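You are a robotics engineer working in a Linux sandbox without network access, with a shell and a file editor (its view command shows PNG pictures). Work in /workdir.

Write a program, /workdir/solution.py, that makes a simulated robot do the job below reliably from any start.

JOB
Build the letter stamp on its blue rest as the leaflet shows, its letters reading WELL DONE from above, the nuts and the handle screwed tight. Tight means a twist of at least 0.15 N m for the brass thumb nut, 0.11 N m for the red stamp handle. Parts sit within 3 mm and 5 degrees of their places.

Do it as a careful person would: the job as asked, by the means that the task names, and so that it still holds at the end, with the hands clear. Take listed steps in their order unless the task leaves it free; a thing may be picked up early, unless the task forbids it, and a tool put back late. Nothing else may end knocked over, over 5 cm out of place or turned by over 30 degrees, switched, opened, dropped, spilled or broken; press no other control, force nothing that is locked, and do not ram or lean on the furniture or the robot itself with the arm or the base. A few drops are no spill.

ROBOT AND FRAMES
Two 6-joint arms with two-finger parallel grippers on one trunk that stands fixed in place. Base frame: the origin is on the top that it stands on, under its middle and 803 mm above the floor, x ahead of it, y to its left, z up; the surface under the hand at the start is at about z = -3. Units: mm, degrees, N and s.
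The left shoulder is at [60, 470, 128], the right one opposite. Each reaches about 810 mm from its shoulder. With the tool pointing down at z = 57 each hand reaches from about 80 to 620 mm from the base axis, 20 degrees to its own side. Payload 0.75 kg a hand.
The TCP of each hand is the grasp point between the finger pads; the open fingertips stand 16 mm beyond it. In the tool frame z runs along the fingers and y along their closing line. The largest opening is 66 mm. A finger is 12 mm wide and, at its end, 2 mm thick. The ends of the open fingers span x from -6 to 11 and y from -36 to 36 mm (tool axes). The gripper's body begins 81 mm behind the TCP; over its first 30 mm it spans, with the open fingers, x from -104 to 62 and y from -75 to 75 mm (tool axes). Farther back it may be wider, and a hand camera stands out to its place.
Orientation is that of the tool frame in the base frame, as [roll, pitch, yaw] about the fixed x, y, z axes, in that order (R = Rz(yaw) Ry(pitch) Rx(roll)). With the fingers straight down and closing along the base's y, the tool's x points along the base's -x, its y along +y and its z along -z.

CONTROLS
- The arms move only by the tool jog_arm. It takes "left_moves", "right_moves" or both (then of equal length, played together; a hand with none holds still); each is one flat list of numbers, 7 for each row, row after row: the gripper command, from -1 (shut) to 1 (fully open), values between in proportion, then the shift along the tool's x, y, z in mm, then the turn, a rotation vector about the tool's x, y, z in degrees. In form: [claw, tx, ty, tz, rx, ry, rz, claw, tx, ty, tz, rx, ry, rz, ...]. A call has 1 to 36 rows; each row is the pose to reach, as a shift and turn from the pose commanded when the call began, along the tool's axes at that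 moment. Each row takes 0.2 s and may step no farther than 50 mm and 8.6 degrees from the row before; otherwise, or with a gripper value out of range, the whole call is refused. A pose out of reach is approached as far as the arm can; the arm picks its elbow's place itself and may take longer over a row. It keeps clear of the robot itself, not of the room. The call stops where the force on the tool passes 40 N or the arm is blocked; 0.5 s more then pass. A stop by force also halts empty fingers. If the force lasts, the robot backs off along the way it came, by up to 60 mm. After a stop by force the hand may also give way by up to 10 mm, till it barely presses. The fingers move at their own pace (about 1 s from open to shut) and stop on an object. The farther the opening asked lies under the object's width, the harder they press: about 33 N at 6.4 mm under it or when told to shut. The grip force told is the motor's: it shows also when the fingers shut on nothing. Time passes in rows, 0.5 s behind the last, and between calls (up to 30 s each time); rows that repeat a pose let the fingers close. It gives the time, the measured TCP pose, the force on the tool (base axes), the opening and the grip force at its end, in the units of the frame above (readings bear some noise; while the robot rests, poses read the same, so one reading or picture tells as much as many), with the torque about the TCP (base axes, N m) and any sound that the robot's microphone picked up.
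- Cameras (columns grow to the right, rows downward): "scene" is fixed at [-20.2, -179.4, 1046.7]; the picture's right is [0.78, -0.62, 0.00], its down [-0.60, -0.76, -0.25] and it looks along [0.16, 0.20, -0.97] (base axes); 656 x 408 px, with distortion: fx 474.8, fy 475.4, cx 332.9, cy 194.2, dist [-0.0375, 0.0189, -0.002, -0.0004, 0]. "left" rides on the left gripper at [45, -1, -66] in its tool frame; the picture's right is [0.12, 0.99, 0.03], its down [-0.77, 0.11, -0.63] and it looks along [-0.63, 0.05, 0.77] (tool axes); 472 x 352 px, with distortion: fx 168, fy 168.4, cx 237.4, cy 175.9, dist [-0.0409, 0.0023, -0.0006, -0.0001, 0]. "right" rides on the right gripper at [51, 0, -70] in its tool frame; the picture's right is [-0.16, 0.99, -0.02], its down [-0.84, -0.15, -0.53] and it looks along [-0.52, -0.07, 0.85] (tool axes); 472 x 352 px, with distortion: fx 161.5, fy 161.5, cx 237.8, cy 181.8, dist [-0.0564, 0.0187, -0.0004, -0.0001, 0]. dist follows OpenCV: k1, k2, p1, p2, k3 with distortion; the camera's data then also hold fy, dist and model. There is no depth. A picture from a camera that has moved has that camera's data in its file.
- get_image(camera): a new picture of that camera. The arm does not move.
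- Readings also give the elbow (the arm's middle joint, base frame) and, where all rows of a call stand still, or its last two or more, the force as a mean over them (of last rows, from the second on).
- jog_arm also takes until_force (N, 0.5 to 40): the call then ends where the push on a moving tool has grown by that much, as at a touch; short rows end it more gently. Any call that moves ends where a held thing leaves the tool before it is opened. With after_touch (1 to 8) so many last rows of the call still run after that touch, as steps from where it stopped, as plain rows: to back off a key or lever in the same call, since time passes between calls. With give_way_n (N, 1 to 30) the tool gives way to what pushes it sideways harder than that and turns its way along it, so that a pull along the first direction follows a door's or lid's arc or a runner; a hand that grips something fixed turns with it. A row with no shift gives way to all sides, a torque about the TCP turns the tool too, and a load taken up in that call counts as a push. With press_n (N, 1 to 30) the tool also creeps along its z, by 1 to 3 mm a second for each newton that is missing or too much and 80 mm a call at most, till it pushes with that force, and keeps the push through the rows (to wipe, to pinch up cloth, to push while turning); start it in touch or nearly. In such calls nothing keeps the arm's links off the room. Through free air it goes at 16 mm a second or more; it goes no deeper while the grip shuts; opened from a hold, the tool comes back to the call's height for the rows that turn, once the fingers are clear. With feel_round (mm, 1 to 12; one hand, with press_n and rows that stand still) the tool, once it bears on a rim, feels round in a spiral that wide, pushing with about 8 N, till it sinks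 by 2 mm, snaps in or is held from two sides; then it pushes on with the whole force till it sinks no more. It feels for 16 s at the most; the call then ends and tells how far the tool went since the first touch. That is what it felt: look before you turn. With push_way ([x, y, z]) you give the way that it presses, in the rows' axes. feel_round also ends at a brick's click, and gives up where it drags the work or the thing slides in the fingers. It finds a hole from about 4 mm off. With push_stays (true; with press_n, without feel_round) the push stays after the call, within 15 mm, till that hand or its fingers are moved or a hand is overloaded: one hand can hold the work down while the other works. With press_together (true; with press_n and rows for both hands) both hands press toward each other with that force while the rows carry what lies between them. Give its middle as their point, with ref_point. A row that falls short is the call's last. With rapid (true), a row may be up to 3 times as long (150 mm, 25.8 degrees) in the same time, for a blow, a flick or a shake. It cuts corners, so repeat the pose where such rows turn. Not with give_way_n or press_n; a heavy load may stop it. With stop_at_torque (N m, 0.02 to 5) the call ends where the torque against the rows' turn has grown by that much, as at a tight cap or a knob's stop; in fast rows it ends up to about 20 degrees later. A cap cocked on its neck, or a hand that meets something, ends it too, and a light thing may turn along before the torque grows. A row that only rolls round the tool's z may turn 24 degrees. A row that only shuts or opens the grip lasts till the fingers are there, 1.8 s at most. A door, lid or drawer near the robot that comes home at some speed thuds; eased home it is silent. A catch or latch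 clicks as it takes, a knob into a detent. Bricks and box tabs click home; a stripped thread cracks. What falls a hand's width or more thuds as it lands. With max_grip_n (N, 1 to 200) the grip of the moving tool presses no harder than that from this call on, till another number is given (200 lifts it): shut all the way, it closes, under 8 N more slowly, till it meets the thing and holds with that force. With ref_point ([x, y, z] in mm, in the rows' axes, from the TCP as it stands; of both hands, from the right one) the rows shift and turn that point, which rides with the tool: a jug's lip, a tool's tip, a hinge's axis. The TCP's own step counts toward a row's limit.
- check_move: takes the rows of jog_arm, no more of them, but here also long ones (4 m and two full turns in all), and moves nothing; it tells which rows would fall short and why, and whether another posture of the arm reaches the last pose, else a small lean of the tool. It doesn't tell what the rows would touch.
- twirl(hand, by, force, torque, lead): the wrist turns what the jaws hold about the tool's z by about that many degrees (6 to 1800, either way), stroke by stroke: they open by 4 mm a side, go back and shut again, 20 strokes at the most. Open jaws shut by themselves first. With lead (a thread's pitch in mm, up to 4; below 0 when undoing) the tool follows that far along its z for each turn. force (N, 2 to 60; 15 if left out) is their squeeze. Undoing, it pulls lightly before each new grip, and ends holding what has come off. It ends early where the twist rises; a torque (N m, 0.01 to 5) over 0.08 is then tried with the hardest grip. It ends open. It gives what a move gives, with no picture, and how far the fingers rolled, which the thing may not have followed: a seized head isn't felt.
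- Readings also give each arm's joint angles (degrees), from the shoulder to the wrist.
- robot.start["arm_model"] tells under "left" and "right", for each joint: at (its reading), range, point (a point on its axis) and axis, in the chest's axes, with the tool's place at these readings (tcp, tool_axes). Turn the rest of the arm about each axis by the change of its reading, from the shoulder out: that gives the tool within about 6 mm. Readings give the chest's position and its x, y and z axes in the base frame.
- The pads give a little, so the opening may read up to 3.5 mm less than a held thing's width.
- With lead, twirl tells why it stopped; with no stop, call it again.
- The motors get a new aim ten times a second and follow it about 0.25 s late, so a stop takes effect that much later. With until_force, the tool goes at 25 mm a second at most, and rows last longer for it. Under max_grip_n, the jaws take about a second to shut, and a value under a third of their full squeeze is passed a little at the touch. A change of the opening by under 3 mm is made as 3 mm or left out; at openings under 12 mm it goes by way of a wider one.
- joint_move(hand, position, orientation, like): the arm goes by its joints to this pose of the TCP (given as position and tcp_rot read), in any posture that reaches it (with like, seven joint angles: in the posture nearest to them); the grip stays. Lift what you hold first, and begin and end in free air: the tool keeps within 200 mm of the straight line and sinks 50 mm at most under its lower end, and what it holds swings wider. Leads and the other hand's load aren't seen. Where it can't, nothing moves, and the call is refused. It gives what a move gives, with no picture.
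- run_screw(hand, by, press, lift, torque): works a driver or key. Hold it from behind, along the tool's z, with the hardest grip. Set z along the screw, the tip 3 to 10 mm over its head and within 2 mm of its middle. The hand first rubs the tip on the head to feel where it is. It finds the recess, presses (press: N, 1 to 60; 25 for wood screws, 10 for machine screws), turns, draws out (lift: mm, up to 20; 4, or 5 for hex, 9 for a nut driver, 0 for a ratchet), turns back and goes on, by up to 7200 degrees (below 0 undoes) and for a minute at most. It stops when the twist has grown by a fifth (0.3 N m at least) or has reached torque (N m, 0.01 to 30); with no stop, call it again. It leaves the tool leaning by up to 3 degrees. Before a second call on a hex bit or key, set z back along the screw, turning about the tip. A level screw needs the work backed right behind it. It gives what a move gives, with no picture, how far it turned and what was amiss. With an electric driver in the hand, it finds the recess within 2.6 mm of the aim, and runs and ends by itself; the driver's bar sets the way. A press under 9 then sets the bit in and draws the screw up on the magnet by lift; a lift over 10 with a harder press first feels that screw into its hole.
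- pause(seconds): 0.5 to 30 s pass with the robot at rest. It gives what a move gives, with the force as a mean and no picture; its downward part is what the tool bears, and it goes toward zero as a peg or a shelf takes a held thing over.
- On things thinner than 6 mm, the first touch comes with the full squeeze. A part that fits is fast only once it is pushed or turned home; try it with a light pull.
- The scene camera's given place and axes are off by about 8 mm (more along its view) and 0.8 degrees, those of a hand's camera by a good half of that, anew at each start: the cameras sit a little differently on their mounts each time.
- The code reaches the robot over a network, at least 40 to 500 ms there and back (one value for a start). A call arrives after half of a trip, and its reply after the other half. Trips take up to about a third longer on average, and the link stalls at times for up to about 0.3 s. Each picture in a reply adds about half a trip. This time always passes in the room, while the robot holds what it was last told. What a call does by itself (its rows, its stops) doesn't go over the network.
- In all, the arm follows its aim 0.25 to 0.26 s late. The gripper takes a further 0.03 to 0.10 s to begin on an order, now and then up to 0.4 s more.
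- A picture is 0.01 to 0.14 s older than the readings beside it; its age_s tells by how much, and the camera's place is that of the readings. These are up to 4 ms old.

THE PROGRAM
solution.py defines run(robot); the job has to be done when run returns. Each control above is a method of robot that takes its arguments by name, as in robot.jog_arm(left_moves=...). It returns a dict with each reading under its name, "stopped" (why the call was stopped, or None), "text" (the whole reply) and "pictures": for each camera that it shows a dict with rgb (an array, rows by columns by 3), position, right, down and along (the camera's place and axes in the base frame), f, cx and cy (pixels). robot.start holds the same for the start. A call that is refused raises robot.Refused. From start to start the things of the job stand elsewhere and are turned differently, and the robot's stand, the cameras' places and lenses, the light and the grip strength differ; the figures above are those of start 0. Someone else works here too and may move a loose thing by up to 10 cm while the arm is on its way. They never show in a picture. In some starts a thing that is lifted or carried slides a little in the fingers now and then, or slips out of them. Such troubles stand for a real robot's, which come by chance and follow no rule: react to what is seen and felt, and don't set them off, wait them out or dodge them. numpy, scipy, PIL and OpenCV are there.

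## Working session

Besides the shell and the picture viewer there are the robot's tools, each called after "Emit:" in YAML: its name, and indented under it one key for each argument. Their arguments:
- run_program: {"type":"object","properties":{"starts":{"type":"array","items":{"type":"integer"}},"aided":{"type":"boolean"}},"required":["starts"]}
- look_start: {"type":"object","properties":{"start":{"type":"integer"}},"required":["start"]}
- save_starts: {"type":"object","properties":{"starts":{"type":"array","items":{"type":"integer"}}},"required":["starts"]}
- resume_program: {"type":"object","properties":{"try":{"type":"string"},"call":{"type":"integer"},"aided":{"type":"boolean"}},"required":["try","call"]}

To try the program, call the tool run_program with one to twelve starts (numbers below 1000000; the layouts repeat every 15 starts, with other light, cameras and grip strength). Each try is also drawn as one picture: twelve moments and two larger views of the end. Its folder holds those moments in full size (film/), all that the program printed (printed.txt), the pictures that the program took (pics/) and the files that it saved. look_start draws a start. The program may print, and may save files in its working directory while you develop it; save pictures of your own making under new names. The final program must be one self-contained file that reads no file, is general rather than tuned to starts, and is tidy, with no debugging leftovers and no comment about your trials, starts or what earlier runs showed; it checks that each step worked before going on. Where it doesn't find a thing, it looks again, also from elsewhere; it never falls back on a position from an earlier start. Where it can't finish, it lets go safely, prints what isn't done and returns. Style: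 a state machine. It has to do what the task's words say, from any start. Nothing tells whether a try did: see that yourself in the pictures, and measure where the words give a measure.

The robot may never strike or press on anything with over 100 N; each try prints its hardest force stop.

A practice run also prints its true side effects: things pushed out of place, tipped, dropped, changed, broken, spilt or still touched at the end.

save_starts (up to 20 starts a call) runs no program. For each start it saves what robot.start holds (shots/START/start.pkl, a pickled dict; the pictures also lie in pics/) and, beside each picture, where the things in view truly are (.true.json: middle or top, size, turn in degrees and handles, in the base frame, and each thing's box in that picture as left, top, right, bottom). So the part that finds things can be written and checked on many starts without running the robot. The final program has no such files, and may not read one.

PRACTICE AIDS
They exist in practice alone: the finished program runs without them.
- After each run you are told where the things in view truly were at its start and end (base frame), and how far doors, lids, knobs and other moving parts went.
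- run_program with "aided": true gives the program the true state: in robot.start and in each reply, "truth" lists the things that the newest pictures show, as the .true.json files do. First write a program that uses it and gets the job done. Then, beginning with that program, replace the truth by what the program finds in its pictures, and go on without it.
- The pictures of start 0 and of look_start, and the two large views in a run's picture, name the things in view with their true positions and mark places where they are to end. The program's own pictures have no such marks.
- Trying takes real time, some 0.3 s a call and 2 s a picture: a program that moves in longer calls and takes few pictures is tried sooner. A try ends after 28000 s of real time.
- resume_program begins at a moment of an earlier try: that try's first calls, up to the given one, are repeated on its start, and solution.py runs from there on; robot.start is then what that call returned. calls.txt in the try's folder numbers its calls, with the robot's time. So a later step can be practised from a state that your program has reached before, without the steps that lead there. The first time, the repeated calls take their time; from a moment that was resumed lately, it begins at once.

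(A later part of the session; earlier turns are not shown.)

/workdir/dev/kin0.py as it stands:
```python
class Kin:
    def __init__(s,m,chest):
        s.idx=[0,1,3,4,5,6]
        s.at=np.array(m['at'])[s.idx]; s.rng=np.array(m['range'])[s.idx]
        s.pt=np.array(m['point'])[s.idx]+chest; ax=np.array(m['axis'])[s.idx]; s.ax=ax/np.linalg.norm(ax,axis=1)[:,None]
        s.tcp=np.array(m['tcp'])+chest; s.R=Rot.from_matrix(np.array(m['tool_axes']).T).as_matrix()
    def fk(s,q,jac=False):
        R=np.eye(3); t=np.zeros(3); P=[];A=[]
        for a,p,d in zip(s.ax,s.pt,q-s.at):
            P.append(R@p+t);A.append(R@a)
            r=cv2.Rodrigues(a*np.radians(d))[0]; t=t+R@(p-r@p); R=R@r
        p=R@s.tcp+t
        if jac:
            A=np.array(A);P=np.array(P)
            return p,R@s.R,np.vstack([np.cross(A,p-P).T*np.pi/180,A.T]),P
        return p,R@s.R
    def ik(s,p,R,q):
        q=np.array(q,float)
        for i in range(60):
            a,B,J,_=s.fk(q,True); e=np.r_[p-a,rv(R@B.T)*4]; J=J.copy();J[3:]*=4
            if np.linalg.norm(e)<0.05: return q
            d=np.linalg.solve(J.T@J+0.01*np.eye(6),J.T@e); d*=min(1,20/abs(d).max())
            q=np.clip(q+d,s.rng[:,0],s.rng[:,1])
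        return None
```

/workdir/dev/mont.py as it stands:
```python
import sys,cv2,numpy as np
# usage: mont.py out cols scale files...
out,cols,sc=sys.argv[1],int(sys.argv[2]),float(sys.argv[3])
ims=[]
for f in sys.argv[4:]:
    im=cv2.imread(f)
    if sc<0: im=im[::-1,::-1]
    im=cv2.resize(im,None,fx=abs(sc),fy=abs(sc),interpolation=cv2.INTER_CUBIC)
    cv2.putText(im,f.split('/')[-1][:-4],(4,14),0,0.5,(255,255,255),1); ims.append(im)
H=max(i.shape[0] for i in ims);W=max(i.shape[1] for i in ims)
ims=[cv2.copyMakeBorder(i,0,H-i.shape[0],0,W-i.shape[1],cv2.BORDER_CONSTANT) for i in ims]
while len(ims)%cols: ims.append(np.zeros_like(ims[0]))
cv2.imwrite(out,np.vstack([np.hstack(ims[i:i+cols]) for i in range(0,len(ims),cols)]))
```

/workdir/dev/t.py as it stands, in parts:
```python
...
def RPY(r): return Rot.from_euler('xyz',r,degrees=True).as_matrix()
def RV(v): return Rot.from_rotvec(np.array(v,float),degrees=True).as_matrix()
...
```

```bash
cd /workdir; P=runs/005_start0/pics; ls $P/*.png | xargs -n1 basename| tr '\n' ' '; F=($(ls $P/*.png | tail -n +4)); python3 dev/mont.py v/a.png 4 1 ${F[0]} ${F[3]} ${F[4]} ${F[9]} ${F[10]} ${F[12]} ${F[13]} ${F[15]} ${F[17]} ${F[19]} ${F[22]} ${F[23]} ${F[26]} ${F[28]} ${F[30]} ${F[31]}
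python3 - <<'E'
import pickle,numpy as np
np.set_printoptions(suppress=True,precision=1,linewidth=200)
L=pickle.load(open('runs/005_start0/log.pkl','rb'))
J=[r for n,k,r in L if n=='jog_arm'][-97:]
ds=list(range(1,9))+list(range(7,-9,-1))+list(range(-7,1))
print(ds)
for ax in range(3):
    S=J[1+32*ax:33+32*ax]
    print((np.array([r['left_position'] for r in S])-[200,-20,70]).T)
    print('F',np.array([r['left_ft_force'] for r in S]).T[ax])
E
```

```text
000_left.png 000_right.png 000_scene.png 003_left.png 006_left.png 008_left.png 010_left.png 013_left.png 015_right.png 017_right.png 020_right.png 022_right.png 024_right.png 027_right.png 029_right.png 032_right.png 034_right.png 036_right.png 041_right.png 044_right.png 046_right.png 048_right.png 051_right.png 053_right.png 055_right.png 058_right.png 060_right.png 064_right.png 066_left.png 068_left.png 071_left.png 073_left.png 075_left.png 078_left.png 080_left.png 085_left.png 095_left.png 106_left.png 116_left.png 126_left.png 136_left.png 146_left.png 156_left.png 166_left.png 176_left.png 186_left.png 195_left.png 205_left.png [1, 2, 3, 4, 5, 6, 7, 8, 7, 6, 5, 4, 3, 2, 1, 0, -1, -2, -3, -4, -5, -6, -7, -8, -7, -6, -5, -4, -3, -2, -1, 0]
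[[ 0.9  0.9  1.4  2.6  3.1  4.   5.7  6.5  6.6  6.6  6.6  6.1  4.8  4.5  2.7  1.9  1.5  0.5 -0.5 -0.7 -2.1 -2.8 -4.4 -4.6 -4.9 -4.9 -4.9 -4.6 -3.3 -3.1 -2.2 -1.9]
 [ 0.8  1.   0.7  0.8  1.3  1.5  0.8  0.6  0.7  0.7  0.7  0.5  0.1  0.  -0.2 -0.7 -0.8 -1.   0.5  0.5 -0.1  0.4  0.2  0.1  0.9  0.9  0.9  1.   1.2  1.2  1.4  1.5]
 [-0.6 -0.6  0.2 -0.1 -0.4 -0.3 -0.7 -0.2 -0.4 -0.4 -0.4 -0.4 -0.2 -0.3 -0.3 -0.4 -0.4 -0.7 -2.6 -2.7 -2.4 -3.2 -3.3 -3.3 -4.3 -4.4 -4.4 -4.4 -4.4 -4.4 -4.4 -4.4]]
F [-2.1 -1.9 -1.4 -2.3 -2.7 -0.9 -1.4 -1.8 -1.4 -1.7 -1.6 -2.5 -0.1 -0.4 -0.1  1.2  1.1  0.8  1.3 -0.4  1.1  1.8  1.7  1.7  0.7  0.9  1.3  0.5 -0.1 -0.5  0.1 -0.6]
[[ -1.9  -1.5  -1.7  -1.3  -0.2  -0.6  -0.8  -0.8  -0.8  -0.8  -0.7  -0.5  -0.5   0.1   0.5   0.8   0.8   1.1   1.5   1.7   2.1   2.1   2.    2.1   2.1   2.1   2.1   1.6   1.2   1.    0.4   0.4]
 [  1.5   1.8   2.2   3.4   4.5   6.4   7.4   7.4   7.4   7.4   7.2   6.    5.9   4.4   3.3   1.6   1.5   0.2  -0.7  -2.   -2.6  -3.6  -5.2  -5.8  -5.8  -5.8  -5.8  -4.1  -3.1  -2.   -0.1  -0.1]
 [ -4.4  -4.6  -5.   -7.3  -7.8 -10.6 -10.9 -11.  -11.  -11.  -10.7  -9.6  -9.6  -6.9  -5.4  -2.4  -2.3  -0.2   0.5   0.5   0.2   0.5  -0.5   0.4   0.4   0.4   0.4  -2.   -3.7  -5.7  -8.6  -8.6]]
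F [ 1.5 -3.2 -3.9 -5.1 -5.4 -6.1 -6.7 -6.9 -6.6 -1.8 -0.1  1.8  2.   2.8  3.7  4.3  4.3  6.   5.2  5.4  5.6  5.3  6.   6.   1.2 -0.9 -0.7 -2.6 -3.8 -4.9 -5.1 -5.5]
[[  0.4   0.3   0.3   0.5   0.4   0.   -0.1  -0.2  -0.2  -0.2  -0.1   0.    0.1   0.2   0.2   0.3   0.3   0.5   0.5   0.5   0.4   0.5   0.5   0.3   0.3   0.3   0.2  -0.2  -0.2  -0.1  -0.2  -0.1]
 [  0.1   0.3   0.3   0.6   0.9   1.7   1.5   2.6   2.6   2.6   2.3   1.9   1.1   0.6   0.3   0.2   0.1   0.4   0.4   0.3  -0.7  -0.2  -0.1   0.3   0.3   0.3   0.8   1.9   2.    1.9   2.    2. ]
 [ -8.8  -8.8  -8.8  -8.7  -8.7  -8.8  -7.   -6.7  -6.7  -6.7  -6.7  -6.7  -6.7  -6.7  -6.7  -7.9  -7.9  -8.8  -9.1  -9.2  -9.  -10.5 -11.1 -12.4 -12.5 -12.5 -12.5 -12.7 -12.7 -11.7 -11.7 -10.9]]
F [-0.2 -1.8 -1.5 -1.7 -1.3 -2.  -1.8 -3.2 -1.5 -0.7 -1.5 -0.5 -0.5  0.6 -0.2  0.6  1.2  1.1  0.   0.6  1.3  1.7  0.7  0.2 -0.2 -1.2 -0.6 -1.6 -1.5 -1.6 -1.4 -1.4]
```

View /workdir/v/a.png

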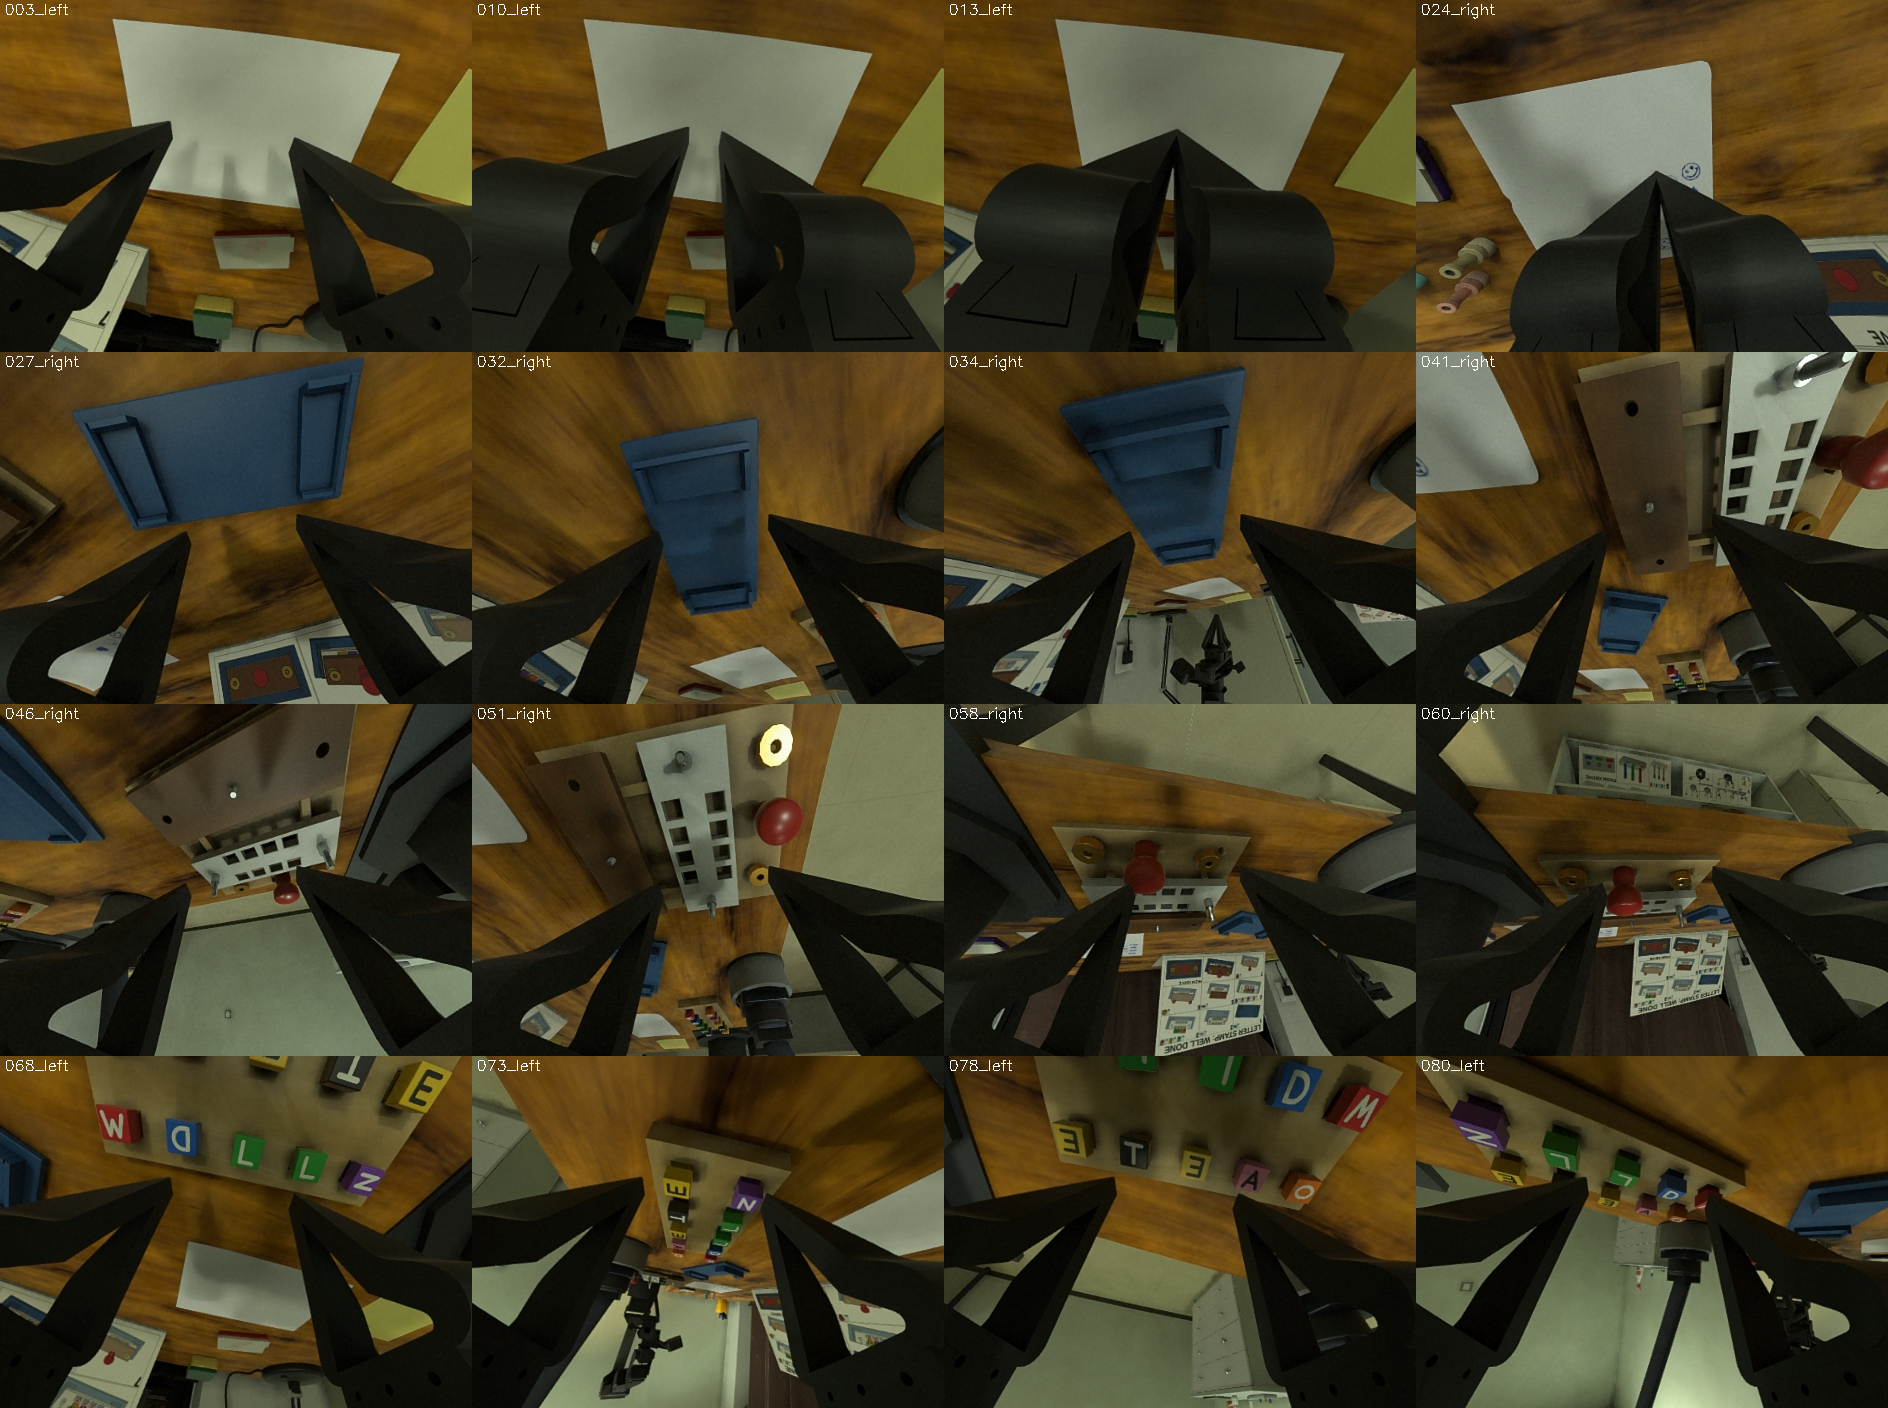

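```bash
cd /workdir; cat dev/base0.py dev/kin0.py > dev/t.py; cat >> dev/t.py <<'E'
np.set_printoptions(suppress=True,precision=2,linewidth=220)
L=pickle.load(open('runs/005_start0/log.pkl','rb'))
st=L[0][2]
K={h:Kin(st['arm_model'][h],np.array([0,0,128.])) for h in('left','right')}
cmd={h:(np.array(st[h+'_position']),RPY(st[h+'_tcp_rot'])) for h in K}
out={h:[] for h in K}
for n,k,r in L:
    if n!='jog_arm': continue
    h='left' if 'left_moves' in k else 'right'
    row=k[h+'_moves'][-7:]; p,R=cmd[h]; cmd[h]=(p+R@row[1:4],R@RV(row[4:]))
    q0=np.array(r[h+'_joint angles'])[K[h].idx]
    qc=K[h].ik(*cmd[h],q0); q=K[h].ik(np.array(r[h+'_position']),RPY(r[h+'_tcp_rot']),q0)
    out[h].append((qc,q))
for h in K:
    qc,q=map(np.array,zip(*out[h]))
    n=len(q)-(96 if h=='left' else 0)
    print(h)
    for i in range(5,n): print(np.round(qc[i]-qc[i-1]).astype(int),qc[i]-q[i])
qc,q=map(np.array,zip(*out['left']))
print((qc-q)[-96:-64,0]); print(q[-96:-64,0])
for j in (1,2,4): print(j,'cmd',qc[-64:-32,j]-qc[-65,j]); print('  lag',(qc-q)[-64:-32,j])
E
python3 dev/t.py; python3 -c "import matplotlib" ; which gcc g++ cc
```

```text
left
[38 -9  6 -6 -5 53] [ 0.27 -0.6  -0.36  0.26 -0.02  0.05]
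[ 0  4  3  0 -7  0] [ 0.09  0.42  0.6   0.26 -0.29 -0.26]
[ 11   0   0   0   0 -79] [ 0.32 -0.09  0.24  0.5  -0.08 -0.47]
[  7 -37  32  -8 -19  12] [ 0.06  0.12  0.13  0.86  0.01 -0.54]
[ -6  44 -43   8  23 -53] [ 0.01  0.06 -0.28  0.42  0.23 -0.61]
[  5  -9  11   0  -2 -43] [-0.04 -0.54  0.01  0.76  0.11 -0.86]
[-41   8   3  40   4 -47] [ 0.04  0.42 -0.27  0.12  0.3   0.31]
[ 24 -10  -7 -39   2 118] [ 0.27  0.55 -0.43 -0.06  0.18  0.29]
[ -2  21 -26   0   5 -32] [-0.27  0.44 -0.59  0.33  0.4  -0.6 ]
[  5  23 -31   0   8   5] [-0.03  0.32 -0.8   0.37  0.49 -0.22]
right
[0 0 0 0 0 0] [ 0.05  0.39  0.1  -0.89  0.2   0.66]
[ 39  25 -33  -5  -1  61] [ 0.11  0.52 -0.05 -0.03 -0.17  0.22]
[  6   5  -9   0   3 -84] [ 0.19  0.64 -0.55  0.12  0.31 -0.15]
[  0 -11  18   0  -7   0] [ 0.17 -0.97  0.53  0.21 -0.17 -0.13]
[  0 -12  21  -2 -34   2] [ 0.27 -0.55  0.35 -0.11 -0.39  0.16]
[ -15    9  -14   31   30 -103] [-0.2   0.69 -0.57 -0.15  0.21 -0.06]
[ 12  -3 -10 -30  12  28] [ 0.06 -0.66 -0.52  0.07  0.42  0.03]
[  0 -32  38   0  -6  46] [-0.14 -0.23  0.31  0.2   0.23 -0.23]
[  0   5   5   0 -10   0] [-0.08  0.6   0.06  0.18  0.41 -0.3 ]
[-21   0   4  31   1 -86] [-0.02  0.48 -0.38 -0.53  0.49  0.88]
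[  6   1  -9  -7  16 -15] [ 0.29  0.68 -0.74 -0.23  0.49  0.36]
[13 -6  7  8 -4  8] [-0.14  0.09  0.22  0.26  0.03  0.15]
[ 20  -2  -2 -32  -7 111] [ 0.06  0.68 -0.92  0.49  0.9  -0.18]
[11  3 -1  0 -1 11] [ 0.18  0.43 -0.79  0.83  0.51 -0.26]
[-2 -2  2  0  0 72] [-0.39 -0.33  0.17  0.7   0.63 -0.35]
[ 31   6   0 -27   4  45] [-0.08  0.37 -1.12  0.83  0.48 -1.03]
[13  9 -2 -6  5 17] [ 0.15 -0.19 -0.78  1.04  0.31 -0.83]
[-26 -17  -3  33  -2 -44] [-0.8  -0.35 -1.07  1.48  0.62 -1.33]
[-36   1   5   0  -7 -20] [-0.36  0.77  0.09  0.36  0.18 -0.13]
[-0.13 -0.23 -0.27 -0.27 -0.31 -0.31 -0.23 -0.26 -0.16 -0.05  0.05  0.1   0.06  0.13  0.04  0.04  0.1   0.1   0.16  0.25  0.19  0.21  0.12  0.2   0.1  -0.01 -0.12 -0.19 -0.15 -0.24 -0.25 -0.32]
[74.08 74.07 74.   73.89 73.82 73.72 73.53 73.45 73.46 73.46 73.46 73.52 73.68 73.71 73.91 74.01 74.06 74.17 74.22 74.24 74.41 74.49 74.69 74.72 74.72 74.72 74.72 74.68 74.54 74.51 74.41 74.38]
1 cmd [-0.2  -0.41 -0.61 -0.8  -1.01 -1.21 -1.41 -1.6  -1.41 -1.21 -1.01 -0.8  -0.6  -0.4  -0.21  0.01  0.21  0.42  0.63  0.84  1.04  1.26  1.47  1.68  1.47  1.26  1.05  0.84  0.63  0.42  0.22  0.01]
  lag [-0.46 -0.63 -0.81 -1.07 -1.21 -1.37 -1.38 -1.58 -1.38 -1.18 -1.01 -0.83 -0.65 -0.42 -0.29 -0.01  0.18  0.39  0.52  0.35  0.39  0.41  0.24  0.37  0.16 -0.05 -0.27 -0.38 -0.66 -0.9  -1.   -1.21]
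2 cmd [ 0.36  0.71  1.07  1.41  1.76  2.11  2.45  2.8   2.45  2.11  1.76  1.41  1.06  0.7   0.36 -0.01 -0.37 -0.73 -1.09 -1.46 -1.83 -2.2  -2.58 -2.95 -2.58 -2.21 -1.84 -1.47 -1.1  -0.73 -0.37 -0.01]
  lag [-0.07  0.19  0.42  0.43  0.56  0.29  0.23  0.57  0.22 -0.12 -0.36 -0.45 -0.77 -0.63 -0.57 -0.47 -0.78 -0.71 -0.82 -0.52 -0.65 -0.63 -0.52 -0.57 -0.2   0.17  0.54  0.27  0.43  0.46  0.06  0.42]
4 cmd [-0.15 -0.3  -0.46 -0.6  -0.75 -0.9  -1.05 -1.19 -1.05 -0.9  -0.75 -0.6  -0.45 -0.3  -0.15  0.    0.16  0.31  0.47  0.63  0.79  0.95  1.11  1.27  1.11  0.95  0.79  0.63  0.47  0.31  0.16  0.01]
  lag [-0.04 -0.13 -0.25 -0.21 -0.28 -0.12 -0.06 -0.2  -0.05  0.1   0.17  0.3   0.43  0.34  0.29  0.26  0.38  0.34  0.45  0.18  0.27  0.23  0.29  0.21  0.05 -0.11 -0.27 -0.1  -0.26 -0.27  0.01 -0.14]Traceback (most recent call last):
  File "<string>", line 1, in <module>
    import matplotlib
ModuleNotFoundError: No module named 'matplotlib'
which: no gcc in (/usr/local/sbin:/usr/local/bin:/usr/sbin:/usr/bin:/sbin:/bin)
which: no g++ in (/usr/local/sbin:/usr/local/bin:/usr/sbin:/usr/bin:/sbin:/bin)
which: no cc in (/usr/local/sbin:/usr/local/bin:/usr/sbin:/usr/bin:/sbin:/bin)
```

```bash
cd /workdir; cat > dev/crop.py <<'E'
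import sys,cv2,numpy as np
# crop.py out cols size  file:x,y,w ...
out,cols,S=sys.argv[1],int(sys.argv[2]),int(sys.argv[3])
ims=[]
for a in sys.argv[4:]:
    f,b=a.split(':'); x,y,w=map(int,b.split(','))
    im=cv2.imread(f); im=cv2.copyMakeBorder(im,200,200,200,200,cv2.BORDER_CONSTANT)[200+y-w//2:200+y+w//2,200+x-w//2:200+x+w//2].astype(float)
    im=(255*np.clip(im/np.percentile(im,99.5),0,1)**0.8).astype(np.uint8)
    im=cv2.resize(im,(S,S),interpolation=cv2.INTER_CUBIC)
    cv2.putText(im,f.split('/')[-1][:-4]+' '+b,(4,14),0,0.45,(255,255,255),1); ims.append(im)
while len(ims)%cols: ims.append(np.zeros_like(ims[0]))
cv2.imwrite(out,np.vstack([np.hstack(ims[i:i+cols]) for i in range(0,len(ims),cols)]))
E
P=runs/005_start0/pics; Q=runs/004_start0/pics; python3 dev/crop.py v/a.png 3 480 $P/080_left.png:110,85,150 $P/060_right.png:190,185,100 $P/058_right.png:262,180,90 $P/034_right.png:210,90,200 $P/032_right.png:220,120,150 $P/027_right.png:320,80,150 $P/041_right.png:380,50,130 $Q/009_right.png:410,165,80 $P/046_right.png:270,130,130
```

```text
(no output)
```

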